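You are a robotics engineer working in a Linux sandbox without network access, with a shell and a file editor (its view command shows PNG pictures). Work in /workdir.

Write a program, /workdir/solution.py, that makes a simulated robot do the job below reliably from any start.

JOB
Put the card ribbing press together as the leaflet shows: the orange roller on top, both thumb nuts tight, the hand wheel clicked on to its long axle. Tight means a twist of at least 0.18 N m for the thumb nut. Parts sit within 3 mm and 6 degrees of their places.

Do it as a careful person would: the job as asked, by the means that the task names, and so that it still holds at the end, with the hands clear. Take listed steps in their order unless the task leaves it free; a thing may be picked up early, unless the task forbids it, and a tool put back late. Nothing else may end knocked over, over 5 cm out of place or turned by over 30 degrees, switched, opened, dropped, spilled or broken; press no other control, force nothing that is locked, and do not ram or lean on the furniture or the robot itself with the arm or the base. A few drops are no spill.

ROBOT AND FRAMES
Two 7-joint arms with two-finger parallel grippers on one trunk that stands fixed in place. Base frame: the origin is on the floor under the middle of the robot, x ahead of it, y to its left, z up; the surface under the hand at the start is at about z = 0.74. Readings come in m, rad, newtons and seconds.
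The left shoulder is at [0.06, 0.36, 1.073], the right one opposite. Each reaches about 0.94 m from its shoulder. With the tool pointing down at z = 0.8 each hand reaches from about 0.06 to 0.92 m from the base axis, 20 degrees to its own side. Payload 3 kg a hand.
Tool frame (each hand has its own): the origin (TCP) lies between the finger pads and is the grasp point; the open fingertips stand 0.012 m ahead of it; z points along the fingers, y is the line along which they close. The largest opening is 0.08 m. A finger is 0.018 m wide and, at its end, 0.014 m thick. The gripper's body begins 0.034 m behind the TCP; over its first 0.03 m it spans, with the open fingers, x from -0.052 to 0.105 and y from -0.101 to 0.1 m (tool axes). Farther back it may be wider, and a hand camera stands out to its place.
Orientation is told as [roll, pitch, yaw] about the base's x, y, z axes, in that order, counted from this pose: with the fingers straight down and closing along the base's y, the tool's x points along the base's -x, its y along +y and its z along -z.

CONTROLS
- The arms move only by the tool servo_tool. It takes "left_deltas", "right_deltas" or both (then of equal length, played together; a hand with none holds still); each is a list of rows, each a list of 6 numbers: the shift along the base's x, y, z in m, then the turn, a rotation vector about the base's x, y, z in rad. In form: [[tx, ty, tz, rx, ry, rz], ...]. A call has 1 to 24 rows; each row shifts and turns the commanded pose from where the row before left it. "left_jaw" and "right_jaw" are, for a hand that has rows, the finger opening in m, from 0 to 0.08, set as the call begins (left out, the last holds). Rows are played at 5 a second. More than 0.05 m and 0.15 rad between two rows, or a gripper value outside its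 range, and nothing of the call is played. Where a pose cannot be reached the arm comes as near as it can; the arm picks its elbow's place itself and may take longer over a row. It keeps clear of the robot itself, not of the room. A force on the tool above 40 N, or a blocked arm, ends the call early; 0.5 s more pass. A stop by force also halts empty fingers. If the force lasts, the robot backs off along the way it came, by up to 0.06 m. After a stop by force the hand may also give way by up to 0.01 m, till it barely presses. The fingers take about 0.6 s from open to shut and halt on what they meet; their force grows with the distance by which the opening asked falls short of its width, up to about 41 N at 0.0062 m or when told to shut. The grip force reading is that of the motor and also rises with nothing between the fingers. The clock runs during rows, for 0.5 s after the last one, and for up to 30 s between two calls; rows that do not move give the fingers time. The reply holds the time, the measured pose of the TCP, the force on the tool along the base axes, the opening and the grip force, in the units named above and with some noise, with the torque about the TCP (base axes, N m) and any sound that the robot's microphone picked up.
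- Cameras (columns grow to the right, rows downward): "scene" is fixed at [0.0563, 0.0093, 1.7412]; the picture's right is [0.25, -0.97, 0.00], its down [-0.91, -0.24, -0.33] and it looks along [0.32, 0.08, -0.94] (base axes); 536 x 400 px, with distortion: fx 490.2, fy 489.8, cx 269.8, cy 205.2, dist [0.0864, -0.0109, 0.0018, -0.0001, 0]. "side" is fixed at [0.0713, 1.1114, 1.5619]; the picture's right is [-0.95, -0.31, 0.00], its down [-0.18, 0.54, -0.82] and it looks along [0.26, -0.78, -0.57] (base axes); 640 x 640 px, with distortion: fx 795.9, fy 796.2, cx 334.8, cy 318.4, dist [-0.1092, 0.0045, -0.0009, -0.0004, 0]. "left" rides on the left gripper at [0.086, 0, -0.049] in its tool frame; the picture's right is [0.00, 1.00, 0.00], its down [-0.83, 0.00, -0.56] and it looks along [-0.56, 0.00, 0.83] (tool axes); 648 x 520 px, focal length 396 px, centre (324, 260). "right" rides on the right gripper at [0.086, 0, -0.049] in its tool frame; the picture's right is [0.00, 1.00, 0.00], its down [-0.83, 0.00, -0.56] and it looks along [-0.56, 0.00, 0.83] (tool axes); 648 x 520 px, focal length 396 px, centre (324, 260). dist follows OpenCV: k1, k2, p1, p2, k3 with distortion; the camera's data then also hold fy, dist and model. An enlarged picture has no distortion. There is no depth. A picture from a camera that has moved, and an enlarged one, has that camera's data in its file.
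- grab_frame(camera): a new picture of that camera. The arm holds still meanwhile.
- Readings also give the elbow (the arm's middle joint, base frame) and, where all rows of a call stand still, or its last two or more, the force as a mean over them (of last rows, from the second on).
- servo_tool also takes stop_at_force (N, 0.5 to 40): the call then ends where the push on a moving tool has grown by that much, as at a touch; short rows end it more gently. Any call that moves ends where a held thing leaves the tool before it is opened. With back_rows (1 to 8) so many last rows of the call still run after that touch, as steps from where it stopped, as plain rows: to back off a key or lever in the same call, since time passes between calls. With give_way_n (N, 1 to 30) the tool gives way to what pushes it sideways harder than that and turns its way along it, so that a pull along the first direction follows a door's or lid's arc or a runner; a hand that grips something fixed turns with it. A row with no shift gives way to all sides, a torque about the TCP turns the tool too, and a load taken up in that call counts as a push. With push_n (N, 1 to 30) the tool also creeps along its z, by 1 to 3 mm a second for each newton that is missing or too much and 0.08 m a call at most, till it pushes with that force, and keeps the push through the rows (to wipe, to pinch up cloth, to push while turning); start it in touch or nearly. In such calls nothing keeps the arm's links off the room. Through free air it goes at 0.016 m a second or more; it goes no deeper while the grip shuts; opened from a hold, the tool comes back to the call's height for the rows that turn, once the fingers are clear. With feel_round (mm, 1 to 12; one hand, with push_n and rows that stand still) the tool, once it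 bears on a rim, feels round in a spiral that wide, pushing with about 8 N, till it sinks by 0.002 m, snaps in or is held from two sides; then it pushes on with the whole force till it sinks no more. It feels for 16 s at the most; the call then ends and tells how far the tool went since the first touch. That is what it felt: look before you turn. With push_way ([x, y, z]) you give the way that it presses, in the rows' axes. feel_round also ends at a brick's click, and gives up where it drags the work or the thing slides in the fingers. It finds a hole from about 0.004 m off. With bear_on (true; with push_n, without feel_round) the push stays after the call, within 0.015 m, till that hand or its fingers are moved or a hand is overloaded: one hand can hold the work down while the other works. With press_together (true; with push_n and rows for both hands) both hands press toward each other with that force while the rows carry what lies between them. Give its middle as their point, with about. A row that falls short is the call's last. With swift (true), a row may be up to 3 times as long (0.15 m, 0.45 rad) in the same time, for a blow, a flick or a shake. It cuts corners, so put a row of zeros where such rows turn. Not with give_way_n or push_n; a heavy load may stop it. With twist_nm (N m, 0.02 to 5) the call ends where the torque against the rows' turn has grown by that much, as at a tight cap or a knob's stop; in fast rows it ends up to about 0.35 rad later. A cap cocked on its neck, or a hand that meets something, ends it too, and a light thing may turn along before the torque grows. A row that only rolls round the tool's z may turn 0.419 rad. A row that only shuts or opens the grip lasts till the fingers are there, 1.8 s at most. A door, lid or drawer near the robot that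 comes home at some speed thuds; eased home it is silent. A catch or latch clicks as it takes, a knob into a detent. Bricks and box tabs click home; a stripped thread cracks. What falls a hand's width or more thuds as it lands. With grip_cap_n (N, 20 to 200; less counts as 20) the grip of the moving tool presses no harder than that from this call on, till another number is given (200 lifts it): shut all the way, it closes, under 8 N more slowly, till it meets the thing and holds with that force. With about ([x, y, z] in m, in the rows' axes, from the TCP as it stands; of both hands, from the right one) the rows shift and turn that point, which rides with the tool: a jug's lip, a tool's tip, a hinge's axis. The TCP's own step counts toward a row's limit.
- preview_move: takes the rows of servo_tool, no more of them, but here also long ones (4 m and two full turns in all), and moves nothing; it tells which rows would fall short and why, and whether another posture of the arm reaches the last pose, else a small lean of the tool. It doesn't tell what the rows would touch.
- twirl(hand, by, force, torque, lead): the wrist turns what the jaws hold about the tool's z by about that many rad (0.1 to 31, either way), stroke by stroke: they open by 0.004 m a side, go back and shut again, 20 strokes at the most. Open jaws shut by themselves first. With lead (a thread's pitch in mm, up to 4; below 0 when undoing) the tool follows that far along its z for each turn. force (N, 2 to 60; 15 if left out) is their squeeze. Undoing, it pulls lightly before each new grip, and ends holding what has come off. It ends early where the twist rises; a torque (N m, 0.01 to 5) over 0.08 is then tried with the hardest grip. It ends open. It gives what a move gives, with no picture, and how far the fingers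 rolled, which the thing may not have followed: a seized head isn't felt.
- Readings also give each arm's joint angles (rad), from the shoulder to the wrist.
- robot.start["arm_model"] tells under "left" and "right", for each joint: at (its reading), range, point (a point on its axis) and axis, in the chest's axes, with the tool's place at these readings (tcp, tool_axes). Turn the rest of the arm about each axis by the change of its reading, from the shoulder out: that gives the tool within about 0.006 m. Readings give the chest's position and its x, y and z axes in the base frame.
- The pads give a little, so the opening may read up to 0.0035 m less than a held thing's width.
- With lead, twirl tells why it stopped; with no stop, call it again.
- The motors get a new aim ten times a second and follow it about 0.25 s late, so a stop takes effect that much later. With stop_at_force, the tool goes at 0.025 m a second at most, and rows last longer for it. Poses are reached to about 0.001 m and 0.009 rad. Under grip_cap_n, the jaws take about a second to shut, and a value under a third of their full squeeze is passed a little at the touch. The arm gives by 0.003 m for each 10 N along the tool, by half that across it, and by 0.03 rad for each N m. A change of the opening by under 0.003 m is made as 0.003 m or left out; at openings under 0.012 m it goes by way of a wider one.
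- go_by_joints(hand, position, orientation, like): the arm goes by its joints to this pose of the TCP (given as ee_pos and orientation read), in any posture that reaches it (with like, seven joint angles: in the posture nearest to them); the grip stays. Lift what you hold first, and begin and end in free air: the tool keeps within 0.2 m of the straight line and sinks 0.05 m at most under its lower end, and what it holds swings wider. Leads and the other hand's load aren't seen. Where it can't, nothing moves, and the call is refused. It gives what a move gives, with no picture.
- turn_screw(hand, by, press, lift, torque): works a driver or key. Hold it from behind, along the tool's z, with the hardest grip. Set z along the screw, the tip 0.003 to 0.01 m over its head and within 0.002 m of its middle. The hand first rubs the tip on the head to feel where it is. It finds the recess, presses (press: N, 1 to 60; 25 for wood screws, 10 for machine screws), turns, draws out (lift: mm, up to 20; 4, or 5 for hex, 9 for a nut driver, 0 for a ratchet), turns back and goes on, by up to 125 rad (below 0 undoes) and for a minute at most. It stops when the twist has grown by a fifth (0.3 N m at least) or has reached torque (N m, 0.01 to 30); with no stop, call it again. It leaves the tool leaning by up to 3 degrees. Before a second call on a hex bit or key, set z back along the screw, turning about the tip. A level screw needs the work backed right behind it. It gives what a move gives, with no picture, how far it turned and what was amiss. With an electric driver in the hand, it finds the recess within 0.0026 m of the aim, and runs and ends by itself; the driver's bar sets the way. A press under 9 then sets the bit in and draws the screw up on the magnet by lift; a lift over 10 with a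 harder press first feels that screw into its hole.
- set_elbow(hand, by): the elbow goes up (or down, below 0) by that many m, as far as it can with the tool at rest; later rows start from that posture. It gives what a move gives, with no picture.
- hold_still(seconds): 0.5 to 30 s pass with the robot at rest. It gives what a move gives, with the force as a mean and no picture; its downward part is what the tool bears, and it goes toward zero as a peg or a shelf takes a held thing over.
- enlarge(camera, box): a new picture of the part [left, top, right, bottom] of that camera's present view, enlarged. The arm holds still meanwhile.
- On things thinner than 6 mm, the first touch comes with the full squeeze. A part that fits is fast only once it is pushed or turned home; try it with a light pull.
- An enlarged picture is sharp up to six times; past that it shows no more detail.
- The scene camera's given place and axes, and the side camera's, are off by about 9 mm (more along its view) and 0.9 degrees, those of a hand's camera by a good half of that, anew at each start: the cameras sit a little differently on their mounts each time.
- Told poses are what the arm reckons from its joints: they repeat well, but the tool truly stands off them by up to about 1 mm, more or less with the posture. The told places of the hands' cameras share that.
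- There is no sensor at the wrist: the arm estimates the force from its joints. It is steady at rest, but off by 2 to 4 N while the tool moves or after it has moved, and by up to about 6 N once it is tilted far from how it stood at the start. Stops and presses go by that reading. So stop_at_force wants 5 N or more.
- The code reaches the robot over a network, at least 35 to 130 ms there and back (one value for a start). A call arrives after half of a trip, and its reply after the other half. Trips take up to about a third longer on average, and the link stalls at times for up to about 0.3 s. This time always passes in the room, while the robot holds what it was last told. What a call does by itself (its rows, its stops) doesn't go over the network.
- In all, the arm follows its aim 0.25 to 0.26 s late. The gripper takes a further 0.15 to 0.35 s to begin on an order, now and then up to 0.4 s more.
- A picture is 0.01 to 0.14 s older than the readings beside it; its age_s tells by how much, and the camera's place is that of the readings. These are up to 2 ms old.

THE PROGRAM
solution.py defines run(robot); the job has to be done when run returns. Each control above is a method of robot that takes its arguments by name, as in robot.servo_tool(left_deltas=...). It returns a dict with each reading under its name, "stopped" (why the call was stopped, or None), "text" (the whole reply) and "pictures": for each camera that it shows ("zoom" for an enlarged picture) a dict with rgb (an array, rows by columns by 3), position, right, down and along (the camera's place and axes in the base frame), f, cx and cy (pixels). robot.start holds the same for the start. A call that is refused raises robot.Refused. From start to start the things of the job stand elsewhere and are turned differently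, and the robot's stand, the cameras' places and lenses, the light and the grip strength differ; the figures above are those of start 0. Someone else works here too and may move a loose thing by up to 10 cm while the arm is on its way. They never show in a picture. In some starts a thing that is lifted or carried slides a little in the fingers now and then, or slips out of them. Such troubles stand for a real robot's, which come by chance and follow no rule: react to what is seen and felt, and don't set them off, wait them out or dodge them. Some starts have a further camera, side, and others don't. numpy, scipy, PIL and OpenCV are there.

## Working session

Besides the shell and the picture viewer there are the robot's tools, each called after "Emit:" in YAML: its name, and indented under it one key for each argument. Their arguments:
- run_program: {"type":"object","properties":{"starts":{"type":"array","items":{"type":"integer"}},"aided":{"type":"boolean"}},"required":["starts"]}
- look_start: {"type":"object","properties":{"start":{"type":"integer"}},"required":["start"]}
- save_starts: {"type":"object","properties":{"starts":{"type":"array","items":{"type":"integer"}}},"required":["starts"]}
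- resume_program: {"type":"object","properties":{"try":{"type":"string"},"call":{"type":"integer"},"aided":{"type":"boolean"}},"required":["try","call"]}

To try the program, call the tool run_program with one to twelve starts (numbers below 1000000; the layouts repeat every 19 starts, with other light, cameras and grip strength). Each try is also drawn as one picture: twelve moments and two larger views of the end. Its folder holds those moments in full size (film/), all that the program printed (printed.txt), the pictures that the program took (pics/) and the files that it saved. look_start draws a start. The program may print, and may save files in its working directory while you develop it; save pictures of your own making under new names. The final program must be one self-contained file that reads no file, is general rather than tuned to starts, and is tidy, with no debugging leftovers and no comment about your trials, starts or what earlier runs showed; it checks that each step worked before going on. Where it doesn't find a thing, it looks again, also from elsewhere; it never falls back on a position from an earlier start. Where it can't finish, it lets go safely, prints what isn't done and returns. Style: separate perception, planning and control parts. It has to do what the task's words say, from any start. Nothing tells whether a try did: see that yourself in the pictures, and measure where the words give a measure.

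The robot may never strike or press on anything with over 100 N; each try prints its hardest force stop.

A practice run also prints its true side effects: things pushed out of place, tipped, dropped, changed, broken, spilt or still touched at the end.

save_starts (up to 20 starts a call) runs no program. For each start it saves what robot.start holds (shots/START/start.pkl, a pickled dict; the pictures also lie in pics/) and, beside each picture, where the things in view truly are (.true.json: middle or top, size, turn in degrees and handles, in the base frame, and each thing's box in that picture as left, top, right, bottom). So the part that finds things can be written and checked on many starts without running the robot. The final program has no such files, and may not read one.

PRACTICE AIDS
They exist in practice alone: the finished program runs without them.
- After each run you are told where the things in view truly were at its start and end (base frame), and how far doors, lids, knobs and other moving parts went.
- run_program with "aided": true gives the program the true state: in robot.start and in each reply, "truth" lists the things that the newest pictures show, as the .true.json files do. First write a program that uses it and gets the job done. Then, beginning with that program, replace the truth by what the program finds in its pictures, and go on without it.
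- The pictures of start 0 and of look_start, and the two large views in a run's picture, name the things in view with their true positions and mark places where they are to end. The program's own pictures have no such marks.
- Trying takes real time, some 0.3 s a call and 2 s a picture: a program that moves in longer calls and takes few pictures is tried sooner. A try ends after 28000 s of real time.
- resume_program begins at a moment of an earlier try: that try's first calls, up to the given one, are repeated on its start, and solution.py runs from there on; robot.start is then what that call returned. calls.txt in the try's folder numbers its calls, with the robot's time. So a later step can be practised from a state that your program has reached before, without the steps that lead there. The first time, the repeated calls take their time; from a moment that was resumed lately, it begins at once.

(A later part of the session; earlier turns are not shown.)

View /workdir/view/scenesA.png

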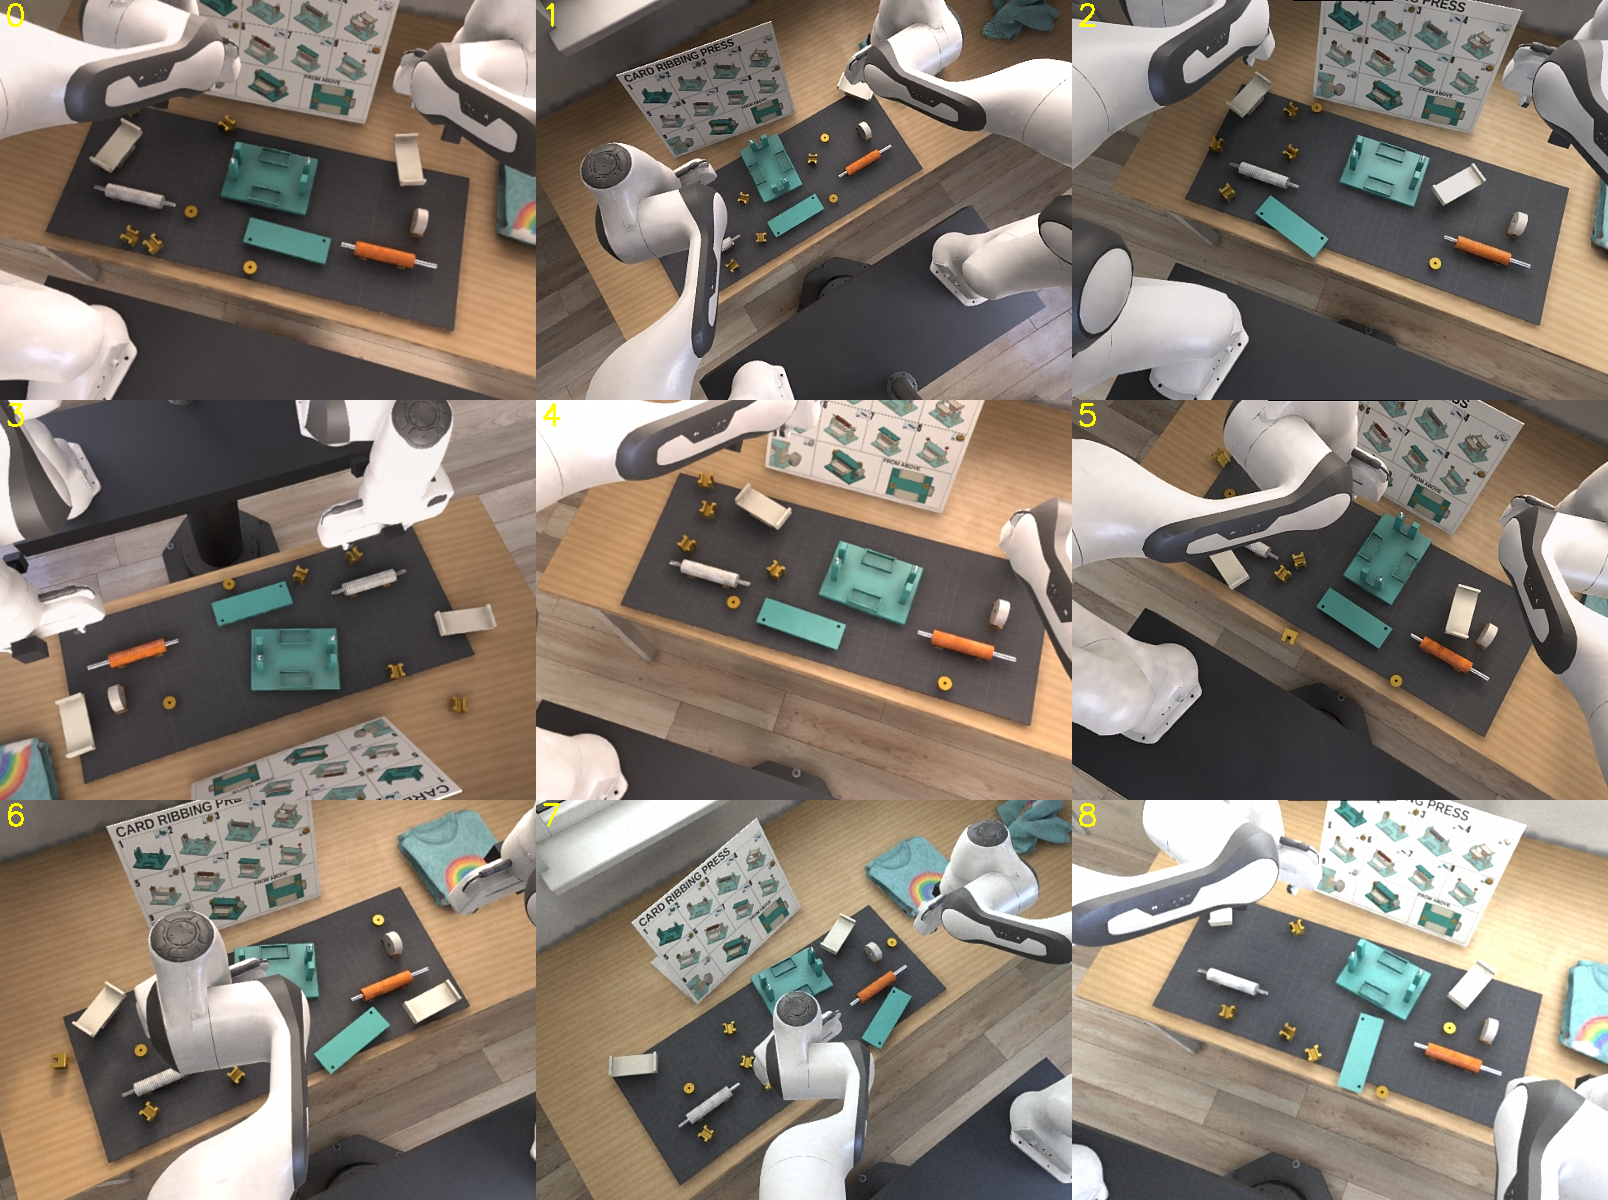

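```bash
cd /workdir; python3 - <<'E'
import pickle,json,numpy as np,cv2,glob
for s in range(19):
    T={}
    for f in glob.glob(f'shots/{s}/pics/*.true.json'):
        for t in json.load(open(f))['things']:
            T[(t['name'],tuple(t['centre']))]=t
    print('---',s)
    ab={'bearing block':'B','feed platform':'P','hand wheel':'W','press frame':'F','ribbed roller':'R','thumb nut':'N','top plate':'T','ribbing press leaflet':'L'}
    out=[]
    for k in sorted(T):
        t=T[k]
        if t['name'] in ab:
            c=t['centre']
            x=f"{ab[t['name']]}({c[0]:.2f},{c[1]:.2f},{t['yaw']:.0f}"
            if ab[t['name']] in 'BPFNT' and (t['tilt'] or t['foot_top_z'][0]!=0.748): x+=f" TILT{t['tilt']} {t['foot_top_z']}"
            if ab[t['name']] in 'RW' and (t['tilt']!=90 or t['foot_top_z'][0]!=0.75): x+=f" TILT{t['tilt']} {t['foot_top_z']}"
            out.append(x+')')
        elif 'board' not in t['name'] and 'shirt' not in t['name']: out.append(t['name'])
    print(' '.join(out))
E
```

```text
--- 0
B(0.27,0.30,57) B(0.28,0.35,74) B(0.57,0.46,138) B(0.58,0.23,-116) P(0.46,0.44,-16) P(0.59,-0.17,17) W(0.46,-0.22,-92) F(0.48,0.11,-89) R(0.36,0.38,0) R(0.37,-0.17,6) L(0.77,0.14,-87) N(0.28,0.10,-109) N(0.36,0.25,39) T(0.35,0.04,89)
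--- 1
B(0.40,0.24,-76) B(0.42,0.12,-29) B(0.55,-0.14,-126) B(0.56,0.11,-138) P(0.62,0.38,-27) P(0.67,-0.38,35) W(0.54,-0.34,-91) F(0.60,-0.02,-6) R(0.46,-0.28,5) R(0.47,0.27,-1) N(0.41,-0.13,95) N(0.59,-0.22,-44) T(0.43,-0.00,-91)
--- 2
B(0.35,0.45,-30) B(0.46,0.52,-171) B(0.50,0.34,-106) B(0.61,0.39,-112) P(0.55,-0.06,140) P(0.60,0.49,-18) W(0.51,-0.22,-93) F(0.54,0.11,-89) R(0.42,0.38,-3) R(0.43,-0.17,4) L(0.79,0.16,-85) N(0.36,-0.07,-21) N(0.64,0.33,96) T(0.33,0.27,73)
--- 3
B(0.45,0.26,17) B(0.45,0.13,48) B(0.73,0.25,170) B(0.83,0.34,-26 TILT0 [0.74, 0.77]) P(0.64,-0.41,-178) P(0.68,0.42,81) W(0.60,-0.33,-91) F(0.64,0.05,73) R(0.52,-0.28,4) R(0.52,0.27,-3) N(0.42,-0.04,-97) N(0.65,-0.23,-158) T(0.48,0.00,-90)
--- 4
B(0.55,0.34,167) B(0.56,0.14,158) B(0.65,0.33,-173) B(0.72,0.37,14) P(0.68,0.21,74) P(0.76,-0.35,-40 TILT15 [0.732, 0.819]) W(0.60,-0.32,-91) F(0.60,-0.06,87) R(0.51,0.28,1) R(0.52,-0.27,7) L(0.91,0.05,-89) N(0.43,-0.25,-113) N(0.46,0.21,-123) T(0.46,0.06,88)
--- 5
B(0.28,0.16,161 TILT90 [0.74, 0.766]) B(0.39,0.25,170) B(0.44,0.23,136) B(0.57,0.54,-13 TILT26 [0.74, 0.78]) P(0.34,0.37,-115) P(0.52,-0.15,-167) W(0.51,-0.23,-92) F(0.56,0.06,-2) R(0.42,-0.18,6) R(0.42,0.37,1) L(0.79,0.15,-92) N(0.31,-0.10,179) N(0.50,0.47,-90) T(0.39,0.05,86)
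--- 6
B(0.45,0.12,-70) B(0.46,0.23,115) B(0.46,0.42,31) B(0.64,0.56,42 TILT90 [0.74, 0.766]) P(0.43,-0.23,-86) P(0.70,0.44,-56) W(0.59,-0.23,-92) F(0.64,0.05,-110) R(0.51,-0.17,7) R(0.51,0.38,1) N(0.59,0.40,-53) N(0.66,-0.23,-97) T(0.42,-0.04,105)
--- 7
B(0.52,0.33,19) B(0.53,0.13,-179) B(0.61,0.14,135) B(0.71,0.13,157) P(0.76,-0.27,113) P(0.77,0.38,-121) W(0.66,-0.32,-91) F(0.73,-0.08,-97) R(0.57,0.28,3) R(0.57,-0.27,9) N(0.64,0.30,116) N(0.66,-0.38,-21) T(0.49,-0.23,-69)
--- 8
B(0.47,-0.02,-138) B(0.50,0.20,12) B(0.50,0.05,-103) B(0.76,0.13,-140) P(0.74,-0.31,159) P(0.74,0.32,-155) W(0.66,-0.38,-92) F(0.70,-0.11,-101) R(0.57,-0.33,8) R(0.57,0.22,2) L(0.97,-0.08,-94) N(0.45,-0.20,-109 TILT15 [0.738, 0.76]) N(0.64,-0.30,94) T(0.51,-0.12,-178 TILT3 [0.741, 0.765])
--- 9
B(0.34,0.24,-55) B(0.35,0.38,-60) B(0.48,0.44,-150) B(0.48,0.50,31) P(0.51,-0.02,-88) P(0.63,0.46,-61) W(0.51,-0.17,-93) F(0.54,0.16,-89) R(0.42,0.42,-1) R(0.42,-0.12,6) N(0.33,-0.06,-138) N(0.54,0.31,58) T(0.39,0.09,105)
--- 10
B(0.24,0.15,161 TILT23 [0.74, 0.777]) B(0.32,0.23,-130) B(0.48,0.30,-31) B(0.58,0.25,179) P(0.29,-0.12,55) P(0.49,0.48,68) W(0.46,-0.23,-90) F(0.51,0.11,74) R(0.37,-0.18,3) R(0.37,0.37,-1) L(0.76,0.10,-101) N(0.25,0.01,116 TILT43 [0.734, 0.768]) N(0.57,0.44,-69) T(0.34,0.10,-90)
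--- 11
B(0.31,0.34,-29) B(0.35,0.25,127) B(0.51,0.29,-36) B(0.52,0.43,73) P(0.48,0.50,-168) P(0.57,-0.22,-54) W(0.46,-0.23,-92) F(0.50,0.06,-170) R(0.37,-0.18,7) R(0.37,0.37,0) L(0.75,0.16,-91) N(0.26,0.25,47) N(0.58,0.18,-95) T(0.29,0.07,95)
--- 12
B(0.34,0.10,88 TILT20 [0.74, 0.778]) B(0.52,0.34,27) B(0.59,0.19,70) B(0.67,0.30,-124) P(0.60,0.12,-9) P(0.74,-0.38,111 TILT72 [0.728, 0.793]) W(0.55,-0.36,-92) F(0.59,-0.22,-89) R(0.47,-0.31,9) R(0.47,0.24,4) L(0.82,-0.06,-89) N(0.38,-0.23,27) N(0.38,0.15,-15) T(0.42,-0.01,60)
--- 13
B(0.44,0.27,104) B(0.57,0.38,-57) B(0.59,0.10,-118) B(0.62,0.29,167) P(0.74,0.34,-102) P(0.74,-0.25,107) W(0.60,-0.28,-92) F(0.62,-0.02,8) R(0.52,-0.23,9) R(0.52,0.32,2) N(0.58,0.42,-4) N(0.71,0.09,80) T(0.42,-0.03,82)
--- 14
B(0.49,0.37,157) B(0.50,-0.10,121) B(0.52,0.14,-91) B(0.62,0.26,154) P(0.61,0.36,-153) P(0.63,-0.29,-52) W(0.51,-0.33,-92) F(0.52,0.03,12) R(0.42,-0.28,5) R(0.42,0.27,-2) N(0.35,0.07,147) N(0.59,-0.15,-54) T(0.34,-0.08,100)
--- 15
B(0.48,0.40,-173) B(0.51,0.17,-86) B(0.60,0.43,-49) B(0.61,0.13,-88) P(0.60,-0.24,113) P(0.62,0.31,94) W(0.55,-0.33,-93) F(0.58,0.00,-90) R(0.46,0.27,-1) R(0.47,-0.28,5) L(0.83,-0.10,-83) N(0.35,-0.04,-78) N(0.42,-0.18,164) T(0.43,0.00,-90)
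--- 16
B(0.52,0.43,1) B(0.54,0.25,-168) B(0.63,0.25,11) B(0.71,0.43,94 TILT19 [0.74, 0.778]) P(0.58,0.57,9 TILT72 [0.728, 0.793]) P(0.60,-0.14,87) W(0.56,-0.23,-92) F(0.59,0.07,8) R(0.47,-0.18,5) R(0.47,0.37,1) L(0.83,0.12,-89) N(0.36,-0.06,131) N(0.40,-0.20,113) T(0.43,0.10,-90)
--- 17
B(0.29,0.22,137 TILT25 [0.74, 0.778]) B(0.47,0.41,84) B(0.66,0.40,-69 TILT20 [0.74, 0.78]) B(0.68,0.29,162 TILT90 [0.74, 0.766]) P(0.57,0.48,-73) P(0.62,-0.22,-179) W(0.51,-0.28,-92) F(0.55,0.06,-70) R(0.42,-0.23,3) R(0.42,0.32,-1) L(0.81,0.01,-84) N(0.35,-0.22,-2) N(0.59,0.27,125) T(0.38,0.07,83)
--- 18
B(0.46,0.42,119) B(0.47,0.25,-4) B(0.47,0.35,-160) B(0.63,0.05,-157) P(0.62,0.45,143) P(0.65,-0.26,13 TILT14 [0.733, 0.818]) W(0.50,-0.27,-93) F(0.53,0.06,-89) R(0.41,0.33,0) R(0.42,-0.22,3) L(0.81,0.01,-94) N(0.56,0.21,153) N(0.61,-0.34,50) T(0.39,0.07,74)
```

View /workdir/view/scenesB.png

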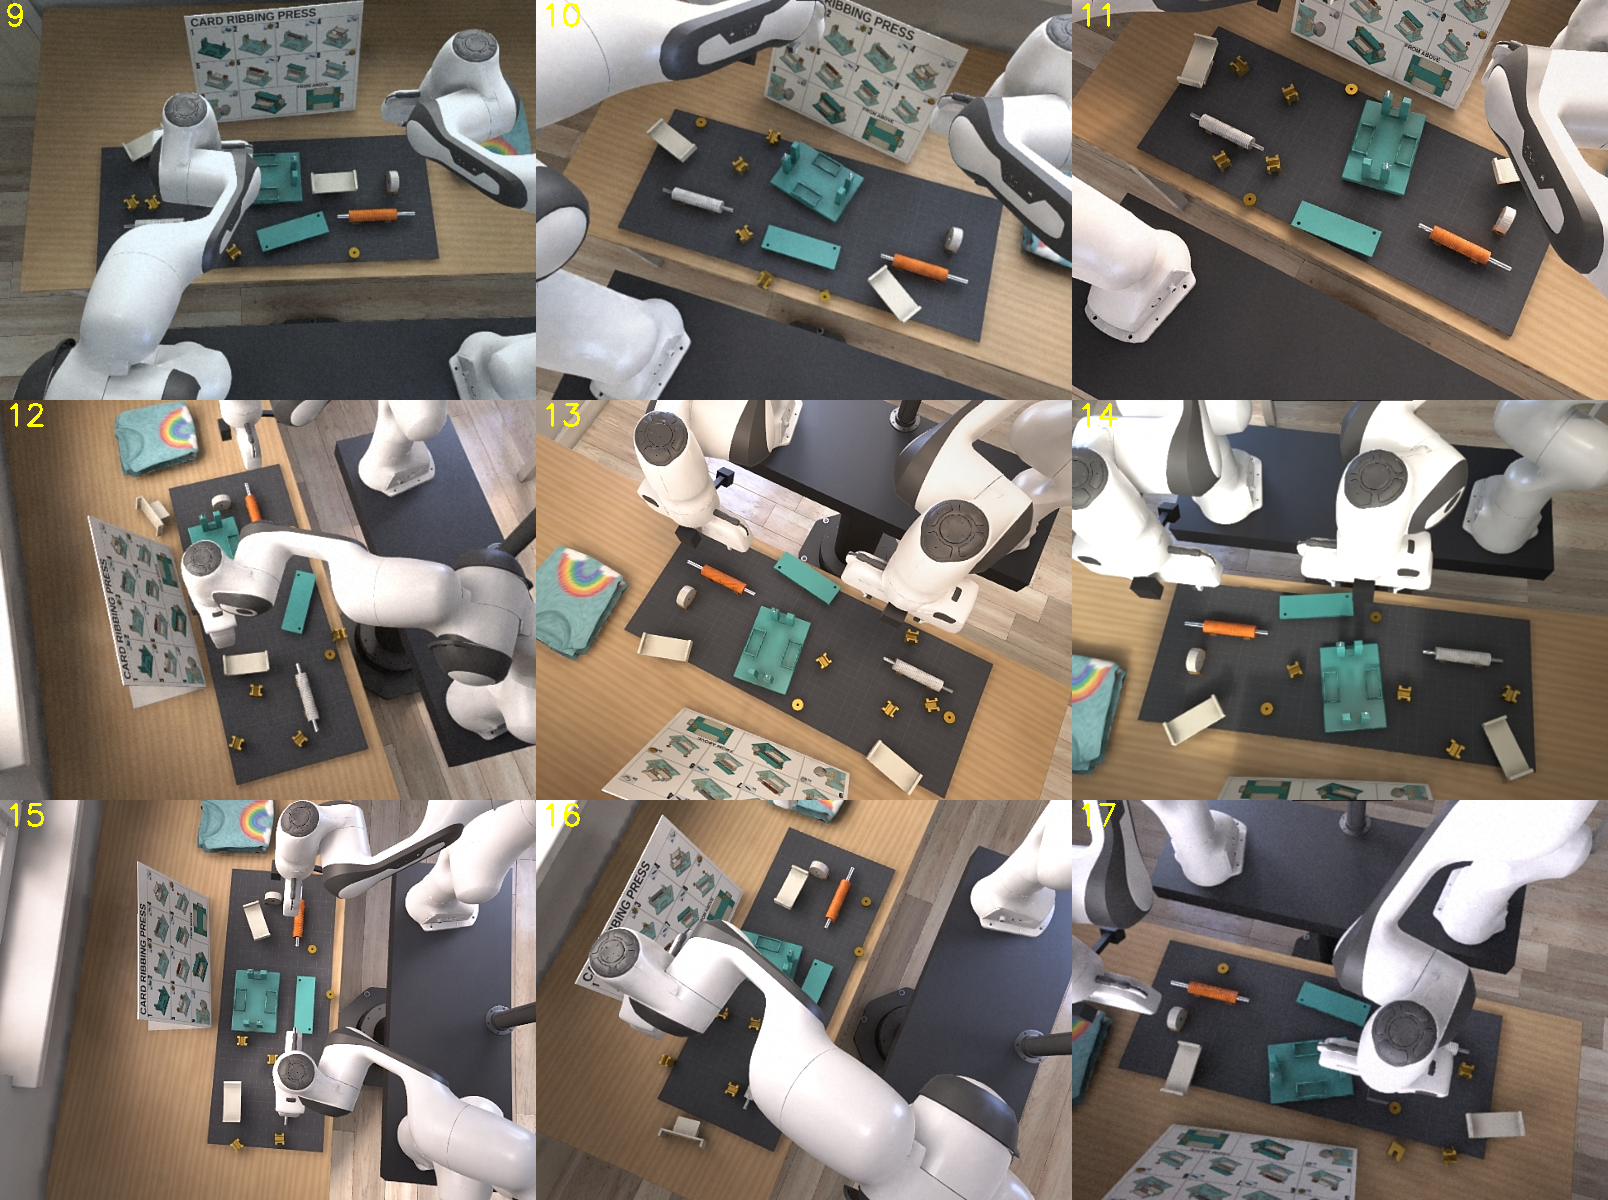

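```bash
cd /workdir; cat > dev/lib0.py <<'E'
import numpy as np, cv2, pickle, time
from scipy.spatial.transform import Rotation as Rot
R0=np.diag([-1.,1.,-1.])
CAMP=np.array([0.086,0,-0.049])
CAMR=np.array([[0,1,0],[-0.8272,0,-0.5619],[-0.5619,0,0.8272]]).T
def rz(a): return Rot.from_rotvec([0,0,a]).as_matrix()
def ry(a): return Rot.from_rotvec([0,a,0]).as_matrix()
def rx(a): return Rot.from_rotvec([a,0,0]).as_matrix()
class Bot:
    def __init__(s,robot): s.r=robot; s.last=robot.start; s.log=[]
    def pose(s,h):
        return np.array(s.last[h+'_ee_pos']), Rot.from_euler('xyz',s.last[h+'_orientation']).as_matrix()@R0
    def go(s,h,p,R=None,jaw=None,step=0.045,rstep=0.14,tail=0,**kw):
        p0,Ra=s.pose(h)
        if R is None: R=Ra
        d=np.array(p)-p0; w=Rot.from_matrix(R@Ra.T).as_rotvec()
        n=max(1,int(np.ceil(max(np.linalg.norm(d)/step,np.linalg.norm(w)/rstep))))
        rows=[list(map(float,np.r_[d,w]/n))]*n+[[0]*6]*tail
        while rows:
            a={h+'_deltas':rows[:24]}; rows=rows[24:]
            if jaw is not None: a[h+'_jaw']=jaw
            s.last=s.r.servo_tool(**a,**kw)
            if s.last['stopped']: print('STOPPED',s.last['stopped']); break
        return s.last
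    def shot(s,h,name,box=None):
        r=s.r.grab_frame(camera=h) if box is None else s.r.enlarge(camera=h,box=box)
        pic=list(r['pictures'].values())[0]
        s.log.append(dict(name=name,cam=h,pic=pic,truth=r.get('truth'),read={k:v for k,v in s.last.items() if k not in('pictures','truth')},text=r['text']))
        return r
    def look(s,h,target,dist,yaw,pitch=0,off=(0,0)):
        R=rz(yaw)@ry(pitch)@R0
        C=R@CAMR
        d=C@np.array([off[0],off[1],1.]); d/=np.linalg.norm(d)
        p=np.array(target)-d*dist-R@CAMP
        return s.go(h,p,R)
    def save(s): pickle.dump(s.log,open('log.pkl','wb'))
E
cat dev/lib0.py > solution.py; cat >> solution.py <<'E'
def run(robot):
    b=Bot(robot)
    t=time.time()
    r=b.go('right',[0.4,-0.35,1.05])
    print(r['text'],list(r),list(r['pictures']),time.time()-t)
    b.look('left',[0.765,0.145,0.873],0.42,0.05,-0.25,off=(0,-0.15))
    r=b.shot('left','leaf'); print(r['text'],list(r))
    for j in range(3):
        for i in range(4):
            x0=110+i*105; y0=60+j*85
            r=b.shot('left',f'leaf{j}{i}',[x0-12,y0-8,x0+117,y0+95])
    print(r['text'])
    print(robot.preview_move(left_deltas=[[0.6,0,0,0,0,0],[0,0,0,0,0,3]]))
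    b.save()
E
```

```text
(no output)
```

Emit:
run_program:
  starts: [0]
  aided: true

```text
start 0: the program ran to its end; ended at 5 s after 16 calls; force stops 0; side effects: none; picture: runs/002_start0/film.png
truly, at the start (base frame, m): press frame middle [0.484, 0.109, 0.802], turned -89.0 degrees; bearing block middle [0.569, 0.462, 0.763], turned 138.0 degrees; bearing block middle [0.277, 0.354, 0.763], turned 74.0 degrees; bearing block middle [0.582, 0.235, 0.763], turned -116.0 degrees; bearing block middle [0.272, 0.304, 0.763], turned 57.0 degrees; ribbed roller middle [0.364, 0.376, 0.765], turned 0.0 degrees; ribbed roller middle [0.374, -0.173, 0.765], turned 6.0 degrees; feed platform middle [0.456, 0.443, 0.777], turned -16.0 degrees; feed platform middle [0.586, -0.174, 0.777], turned 17.0 degrees; top plate middle [0.352, 0.037, 0.756], turned 89.0 degrees; thumb nut middle [0.362, 0.251, 0.755], turned 39.0 degrees; thumb nut middle [0.277, 0.097, 0.755], turned -109.0 degrees; hand wheel middle [0.46, -0.222, 0.776], turned -92.0 degrees; black project board middle [0.424, 0.107, 0.751], turned -89.0 degrees; ribbing press leaflet middle [0.765, 0.145, 0.873], turned -87.0 degrees; folded teal t-shirt middle [0.595, -0.482, 0.771], turned -89.0 degrees
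truly, at the end (base frame, m): press frame middle [0.484, 0.109, 0.802], turned -89.0 degrees; bearing block middle [0.569, 0.462, 0.763], turned 138.0 degrees; bearing block middle [0.277, 0.354, 0.763], turned 74.0 degrees; bearing block middle [0.582, 0.235, 0.763], turned -116.0 degrees; bearing block middle [0.272, 0.304, 0.763], turned 57.0 degrees; ribbed roller middle [0.364, 0.376, 0.765], turned 0.0 degrees; ribbed roller middle [0.374, -0.173, 0.765], turned 6.0 degrees; feed platform middle [0.456, 0.443, 0.777], turned -16.0 degrees; feed platform middle [0.586, -0.174, 0.777], turned 17.0 degrees; top plate middle [0.352, 0.037, 0.756], turned 89.0 degrees; thumb nut middle [0.362, 0.251, 0.755], turned 39.0 degrees; thumb nut middle [0.277, 0.097, 0.755], turned -109.0 degrees; hand wheel middle [0.46, -0.222, 0.776], turned -92.0 degrees; folded teal t-shirt middle [0.595, -0.482, 0.771], turned -89.0 degrees; folded teal t-shirt middle [0.598, -0.478, 0.75], turned -91.0 degrees; ribbing press leaflet middle [0.765, 0.145, 0.873], turned -87.0 degrees
'left hand would fall short': 'row 1, 2 (row 1: the arm is stretched; short by 0.364 m and 0.0 rad; no clear posture reaches the last pose from here)', 'truth': [{'name': 'press frame', 'centre': [0.484, 0.109, 0.802], 'size': [0.19, 0.136, 0.107], 'yaw': -89.0, 'tilt': 0, 'foot_top_z': [0.748, 0.855]}, {'name': 'bearing block', 'centre': [0.569, 0.462, 0.763], 'size': [0.026, 0.03, 0.03], 'yaw': 138.0, 'tilt': 0, 'foot_top_z': [0.748, 0.778]}, {'name': 'bearing block', 'centre': [0.277, 0.354, 0.763], 'size': [0.026, 0.03, 0.03], 'yaw': 74.0, 'tilt': 0, 'foot_top_z': [0.748, 0.778]}, {'name': 'bearing block', 'centre': [0.582, 0.235, 0.763], 'size': [0.026, 0.03, 0.03], 'yaw': -116.0, 'tilt': 0, 'foot_top_z':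 [0.748, 0.778]}, {'name': 'bearing block', 'centre': [0.272, 0.304, 0.763], 'size': [0.026, 0.03, 0.03], 'yaw': 57.0, 'tilt': 0, 'foot_top_z': [0.748, 0.778]}, {'name': 'ribbed roller', 'centre': [0.364, 0.376, 0.765], 'size': [0.029, 0.029, 0.18], 'yaw': 0.0, 'tilt': 90, 'foot_top_z': [0.75, 0.779]}, {'name': 'ribbed roller', 'centre': [0.374, -0.173, 0.765], 'size': [0.029, 0.029, 0.198], 'yaw': 6.0, 'tilt': 90, 'foot_top_z': [0.75, 0.779]}, {'name': 'feed platform', 'centre': [0.456, 0.443, 0.777], 'size': [0.114, 0.05, 0.058], 'yaw': -16.0, 'tilt': 0, 'foot_top_z': [0.748, 0.806]}, {'name': 'feed platform', 'centre': [0.586, -0.174, 0.777], 'size': [0.114, 0.05, 0.058], 'yaw': 17.0, 'tilt': 0, 'foot_top_z': [0.748, 0.806]}, {'name': 'top plate', 'centre': [0.352, 0.037, 0.756], 'size': [0.176, 0.056, 0.016], 'yaw': 89.0, 'tilt': 0, 'foot_top_z': [0.748, 0.764]}, {'name': 'thumb nut', 'centre': [0.362, 0.251, 0.755], 'size': [0.026, 0.026, 0.014], 'yaw': 39.0, 'tilt': 0, 'foot_top_z': [0.748, 0.762]}, {'name': 'thumb nut', 'centre': [0.277, 0.097, 0.755], 'size': [0.026, 0.026, 0.014], 'yaw': -109.0, 'tilt': 0, 'foot_top_z': [0.748, 0.762]}, {'name': 'hand wheel', 'centre': [0.46, -0.222, 0.776], 'size': [0.052, 0.052, 0.022], 'yaw': -92.0, 'tilt': 90, 'foot_top_z': [0.75, 0.802]}, {'name': 'folded teal t-shirt', 'centre': [0.595, -0.482, 0.771], 'size': [0.215, 0.244, 0.021], 'yaw': -89.0, 'tilt': 0, 'foot_top_z': [0.759, 0.783]}, {'name': 'folded teal t-shirt', 'centre': [0.598, -0.478, 0.75], 'size': [0.215, 0.244, 0.021], 'yaw': -91.0, 'tilt': 0, 'foot_top_z': [0.738, 0.762]}, {'name': 'ribbing press leaflet', 'centre': [0.765, 0.145, 0.873], 'size': [0.42, 0.193, 0.265], 'yaw': -87.0, 'tilt': 0, 'foot_top_z': [0.74, 1.005]}], 'pictures': {}}
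```

```bash
cd /workdir; ls runs/002_start0 runs/002_start0/*/; cut -c1-900 runs/002_start0/printed.txt; cat runs/002_start0/calls.txt | cut -c1-200
```

```text
runs/002_start0:
calls.txt
film
film.png
log.pkl
pics
printed.txt
solution.py

runs/002_start0/film/:
00_0s.png
01_0s.png
02_0s.png
03_0s.png
04_0s.png
05_0s.png
06_5s.png
07_5s.png
08_5s.png
09_5s.png
10_5s.png
11_5s.png

runs/002_start0/pics/:
000_left.json
000_left.png
000_right.json
000_right.png
000_scene.json
000_scene.png
000_side.json
000_side.png
003_left.json
003_left.png
004_zoom.json
004_zoom.png
005_zoom.json
005_zoom.png
006_zoom.json
006_zoom.png
007_zoom.json
007_zoom.png
008_zoom.json
008_zoom.png
009_zoom.json
009_zoom.png
010_zoom.json
010_zoom.png
011_zoom.json
011_zoom.png
012_zoom.json
012_zoom.png
013_zoom.json
013_zoom.png
014_zoom.json
014_zoom.png
015_zoom.json
015_zoom.png
time: 1.8
left_ee_pos: [0.5163, 0.2753, 1.0263]
left_orientation: [0.0, 0.0, 0.002]
left_wrist_force: [-0.1, -0.3, -0.7]
left_ft_torque: [0.04, 0.03, 0.01]
left_opening: 0.0801
left_grasp_force: 0.0
left_joint angles: [0.087, -0.195, 0.094, 2.412, 0.024, 0.925, 0.168]
left_elbow: [0.0781, 0.351, 1.399]
right_ee_pos: [0.4003, -0.35, 1.0494]
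right_orientation: [0.003, -0.003, 0.0]
right_wrist_force: [0.5, -1.7, -0.7]
right_ft_torque: [0.17, -0.14, -0.04]
right_opening: 0.0801
right_grasp_force: 0.0
right_joint angles: [0.113, -0.642, -0.084, 2.731, -0.054, 1.047, 0.073]
right_elbow: [-0.0619, -0.381, 1.3749]
right joints allow a turn about the tool's z of: [2.967, -4.538]
chest position: [0.0002, 0.0003, 1.073]
chest axes: [[1.0, -0.0001, -0.0003], [0.0001, 1.0, -0.0001], [0.0003, 0.0001, 1.0]] ['stopped', 'text', 'time', 'left_ee_pos', 'left_orientation', 'left_wrist_force', 'left_ft_torque', 'left_opening', 'left_grasp_force', 'left_joint angles', 'left_elbow', 'right_ee_pos', 'right_orientation', 'right_wrist_force', 'right_ft_torque', 'right_opening', 'right_grasp_force', 'right_joint angles', 'right_elbow', "right joints allow a turn about the tool's z of", 'chest position', 'chest axes', 'truth', 'pictures'] [] 1.050414800643921
taken ['stopped', 'text', 'taken', 'truth', 'pictures']
5.02 times; it has an f, cx and cy of its own
{'stopped': None, 'text': 'left hand would fall short: row 1, 2 (row 1: the arm is stretched; short by 0.364 m and 0.0 rad; no clear posture reaches the last pose from here)', 'left hand would fall short': 'row 1, 2 (row 1: the arm is stretched; short by 0.364 m and 0.0 rad; no clear posture reaches the last pose from here)', 'truth': [{'name': 'press frame', 'centre': [0.484, 0.109, 0.802], 'size': [0.19, 0.136, 0.107], 'yaw': -89.0, 'tilt': 0, 'foot_top_z': [0.748, 0.855]}, {'name': 'bearing block', 'centre': [0.569, 0.462, 0.763], 'size': [0.026, 0.03, 0.03], 'yaw': 138.0, 'tilt': 0, 'foot_top_z': [0.748, 0.778]}, {'name': 'bearing block', 'centre': [0.277, 0.354, 0.763], 'size': [0.026, 0.03, 0.03], 'yaw': 74.0, 'tilt': 0, 'foot_top_z': [0.748, 0.778]}, {'name': 'bearing block',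 'centre': [0.582, 0.235, 0.763], 'size': [0.026, 0.03, 0.03], 'yaw': -116.0, 'tilt': 0, 'foot_top_z': [0.7
1 1.8 s servo_tool
2 3.4 s servo_tool
3 3.5 s grab_frame
4 3.6 s enlarge
5 3.7 s enlarge
6 3.8 s enlarge
7 4.0 s enlarge
8 4.1 s enlarge
9 4.2 s enlarge
10 4.3 s enlarge
11 4.4 s enlarge
12 4.5 s enlarge
13 4.6 s enlarge
14 4.7 s enlarge
15 4.8 s enlarge
16 4.9 s preview_move
```

```bash
cd /workdir; python3 - <<'E'
import pickle,numpy as np,cv2
L=pickle.load(open('runs/002_start0/log.pkl','rb'))
for l in L[:3]: print({k:(v if k!='rgb' else v.shape) for k,v in l['pic'].items()})
b=L[0]['pic']
def KR(p): return np.array([[p['f'],0,p['cx']],[0,p['f'],p['cy']],[0,0,1]])@np.array([p['right'],p['down'],p['along']])
S=np.diag([4,4,1.])
out=cv2.resize(b['rgb'],None,fx=4,fy=4)
for l in L[1:]:
    p=l['pic']; H=S@KR(b)@np.linalg.inv(KR(p))
    w=cv2.warpPerspective(p['rgb'],H,out.shape[1::-1]); m=cv2.warpPerspective(np.ones(p['rgb'].shape[:2],np.uint8)*255,H,out.shape[1::-1])>254
    out[m]=w[m]
out=out[100:1500,300:2300]
cv2.imwrite('view/leaf.png',out[::-1,::-1,::-1])
E
```

```text
{'position': array([0.4968, 0.1305, 1.1949]), 'right': array([-0.0508,  0.9987,  0.0035]), 'down': array([0.6636, 0.0312, 0.7474]), 'along': array([ 0.7464,  0.0403, -0.6643]), 'f': 396.2, 'cx': 324.0, 'cy': 260.0, 'age_s': 0.082, 'rgb': (520, 648, 3)}
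{'position': array([0.4967, 0.1308, 1.195 ]), 'right': array([-0.0504,  0.9987,  0.0027]), 'down': array([0.6629, 0.0314, 0.748 ]), 'along': array([ 0.747 ,  0.0395, -0.6636]), 'f': 1990.2, 'cx': 1135.3, 'cy': 1046.1, 'age_s': 0.078, 'rgb': (520, 648, 3)}
{'position': array([0.4968, 0.131 , 1.1949]), 'right': array([-0.0504,  0.9987,  0.0024]), 'down': array([0.6629, 0.0316, 0.748 ]), 'along': array([ 0.747 ,  0.0393, -0.6637]), 'f': 1990.2, 'cx': 607.8, 'cy': 1046.1, 'age_s': 0.088, 'rgb': (520, 648, 3)}
```

View /workdir/view/leaf.png

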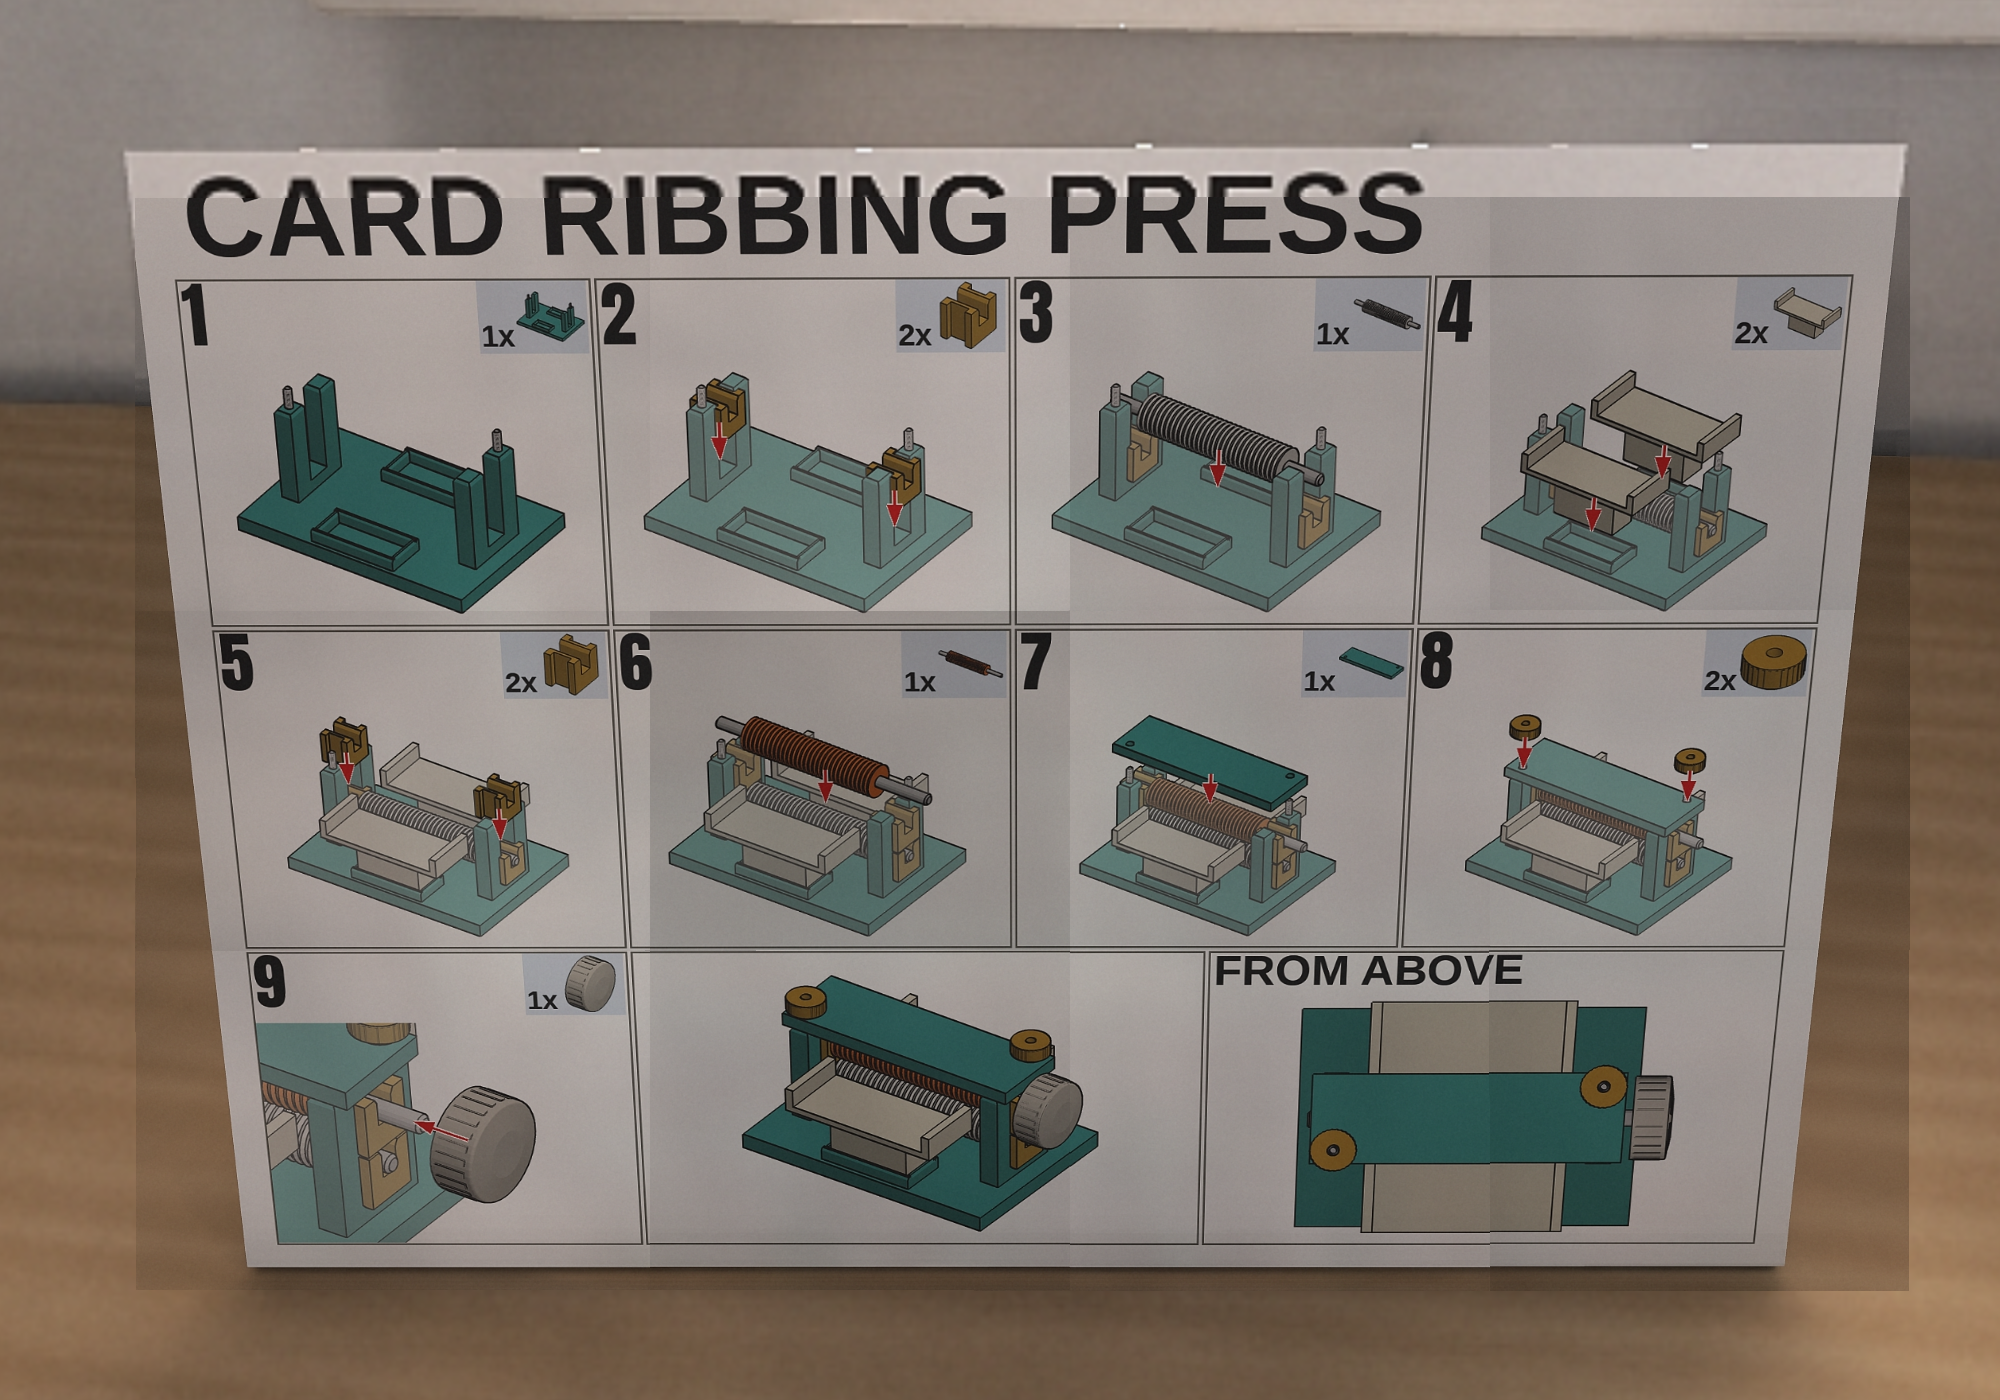

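```bash
cd /workdir; cat >> dev/lib0.py <<'E'
    def zoom(s,h,name,target,size):
        p,R=s.pose(h)
        q=(R@CAMR).T@(np.array(target)-p-R@CAMP)
        u,v=396.2*q[:2]/q[2]+[324,260]
        w=min(max(396.2*size/q[2]/2,54),324); hh=w*520/648
        u=np.clip(u,w,648-w); v=np.clip(v,hh,520-hh)
        return s.shot(h,name,[int(u-w),int(v-hh),int(u+w),int(v+hh)])
    def still(s,t=0.5): s.last=s.r.hold_still(seconds=t); return s.last
E
cat dev/lib0.py > solution.py; cat >> solution.py <<'E'
def run(robot):
    b=Bot(robot)
    b.go('right',[0.4,-0.40,1.1])
    def views(h,name,c,size,dist,vs):
        for yaw,pitch in vs:
            t=time.time()
            b.look(h,c,dist,np.radians(yaw),np.radians(pitch),off=(0,-0.15)); b.still(1.0)
            b.zoom(h,f'{name}_{yaw}_{pitch}',c,size)
            print(name,yaw,pitch,b.last[h+'_ee_pos'],b.last[h+'_joint angles'],round(time.time()-t,1))
    views('left','frame',[0.484,0.109,0.79],0.27,0.33,[(0,25),(0,-10),(-45,-10),(-90,-20),(-90,25),(-135,0),(-180,15),(-90,0)])
    views('left','block',[0.582,0.235,0.763],0.06,0.22,[(-26,25),(-26,-15),(-70,-15),(-116,-15),(-116,25)])
    views('left','plat',[0.456,0.443,0.777],0.16,0.28,[(-106,25),(-106,-35),(-60,-30),(-16,-20),(30,-20),(74,-35)])
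    views('left','grey',[0.364,0.376,0.765],0.22,0.28,[(74,-20),(0,25),(0,0),(-60,-20),(-90,-30)])
    views('left','nut',[0.362,0.251,0.755],0.05,0.2,[(-90,25),(-90,-20),(-20,0)])
    b.go('left',[0.4,0.45,1.1],R0)
    views('right','orange',[0.374,-0.173,0.765],0.24,0.28,[(0,25),(0,0),(60,-20),(90,-30)])
    b.zoom('right','oend',[0.374,-0.26,0.765],0.05)
    views('right','wheel',[0.46,-0.222,0.776],0.09,0.25,[(90,-35),(45,-20),(0,25),(0,-10),(-45,-10),(-90,-25)])
    b.zoom('right','oend2',[0.374,-0.09,0.765],0.05)
    views('right','plate',[0.352,0.037,0.756],0.22,0.28,[(0,25),(0,-20),(60,-20),(90,-25)])
    b.go('right',[0.4,-0.25,1.0],R0,jaw=0.03,tail=5); b.shot('right','fing30')
    b.go('right',[0.4,-0.25,1.0],R0,jaw=0.0,tail=5); b.shot('right','fing0')
    b.save()
E
cat > dev/mont.py <<'E'
import sys,pickle,numpy as np,cv2,re
L=pickle.load(open(sys.argv[1]+'/log.pkl','rb'))
ims=[]
for l in L:
    if re.match(sys.argv[2],l['name']):
        im=cv2.resize(l['pic']['rgb'][:,:,::-1],(648,520))
        if l['cam'] in('left','right'): im=im[::-1,::-1]
        im=im.copy(); cv2.putText(im,l['name'],(5,20),0,0.6,(0,255,255),1); ims.append(im)
n=int(sys.argv[3]) if len(sys.argv)>3 else 3
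while len(ims)%n: ims.append(ims[0]*0)
cv2.imwrite(sys.argv[4] if len(sys.argv)>4 else 'view/m.png',np.vstack([np.hstack(ims[i:i+n]) for i in range(0,len(ims),n)]))
E
```

```text
(no output)
```

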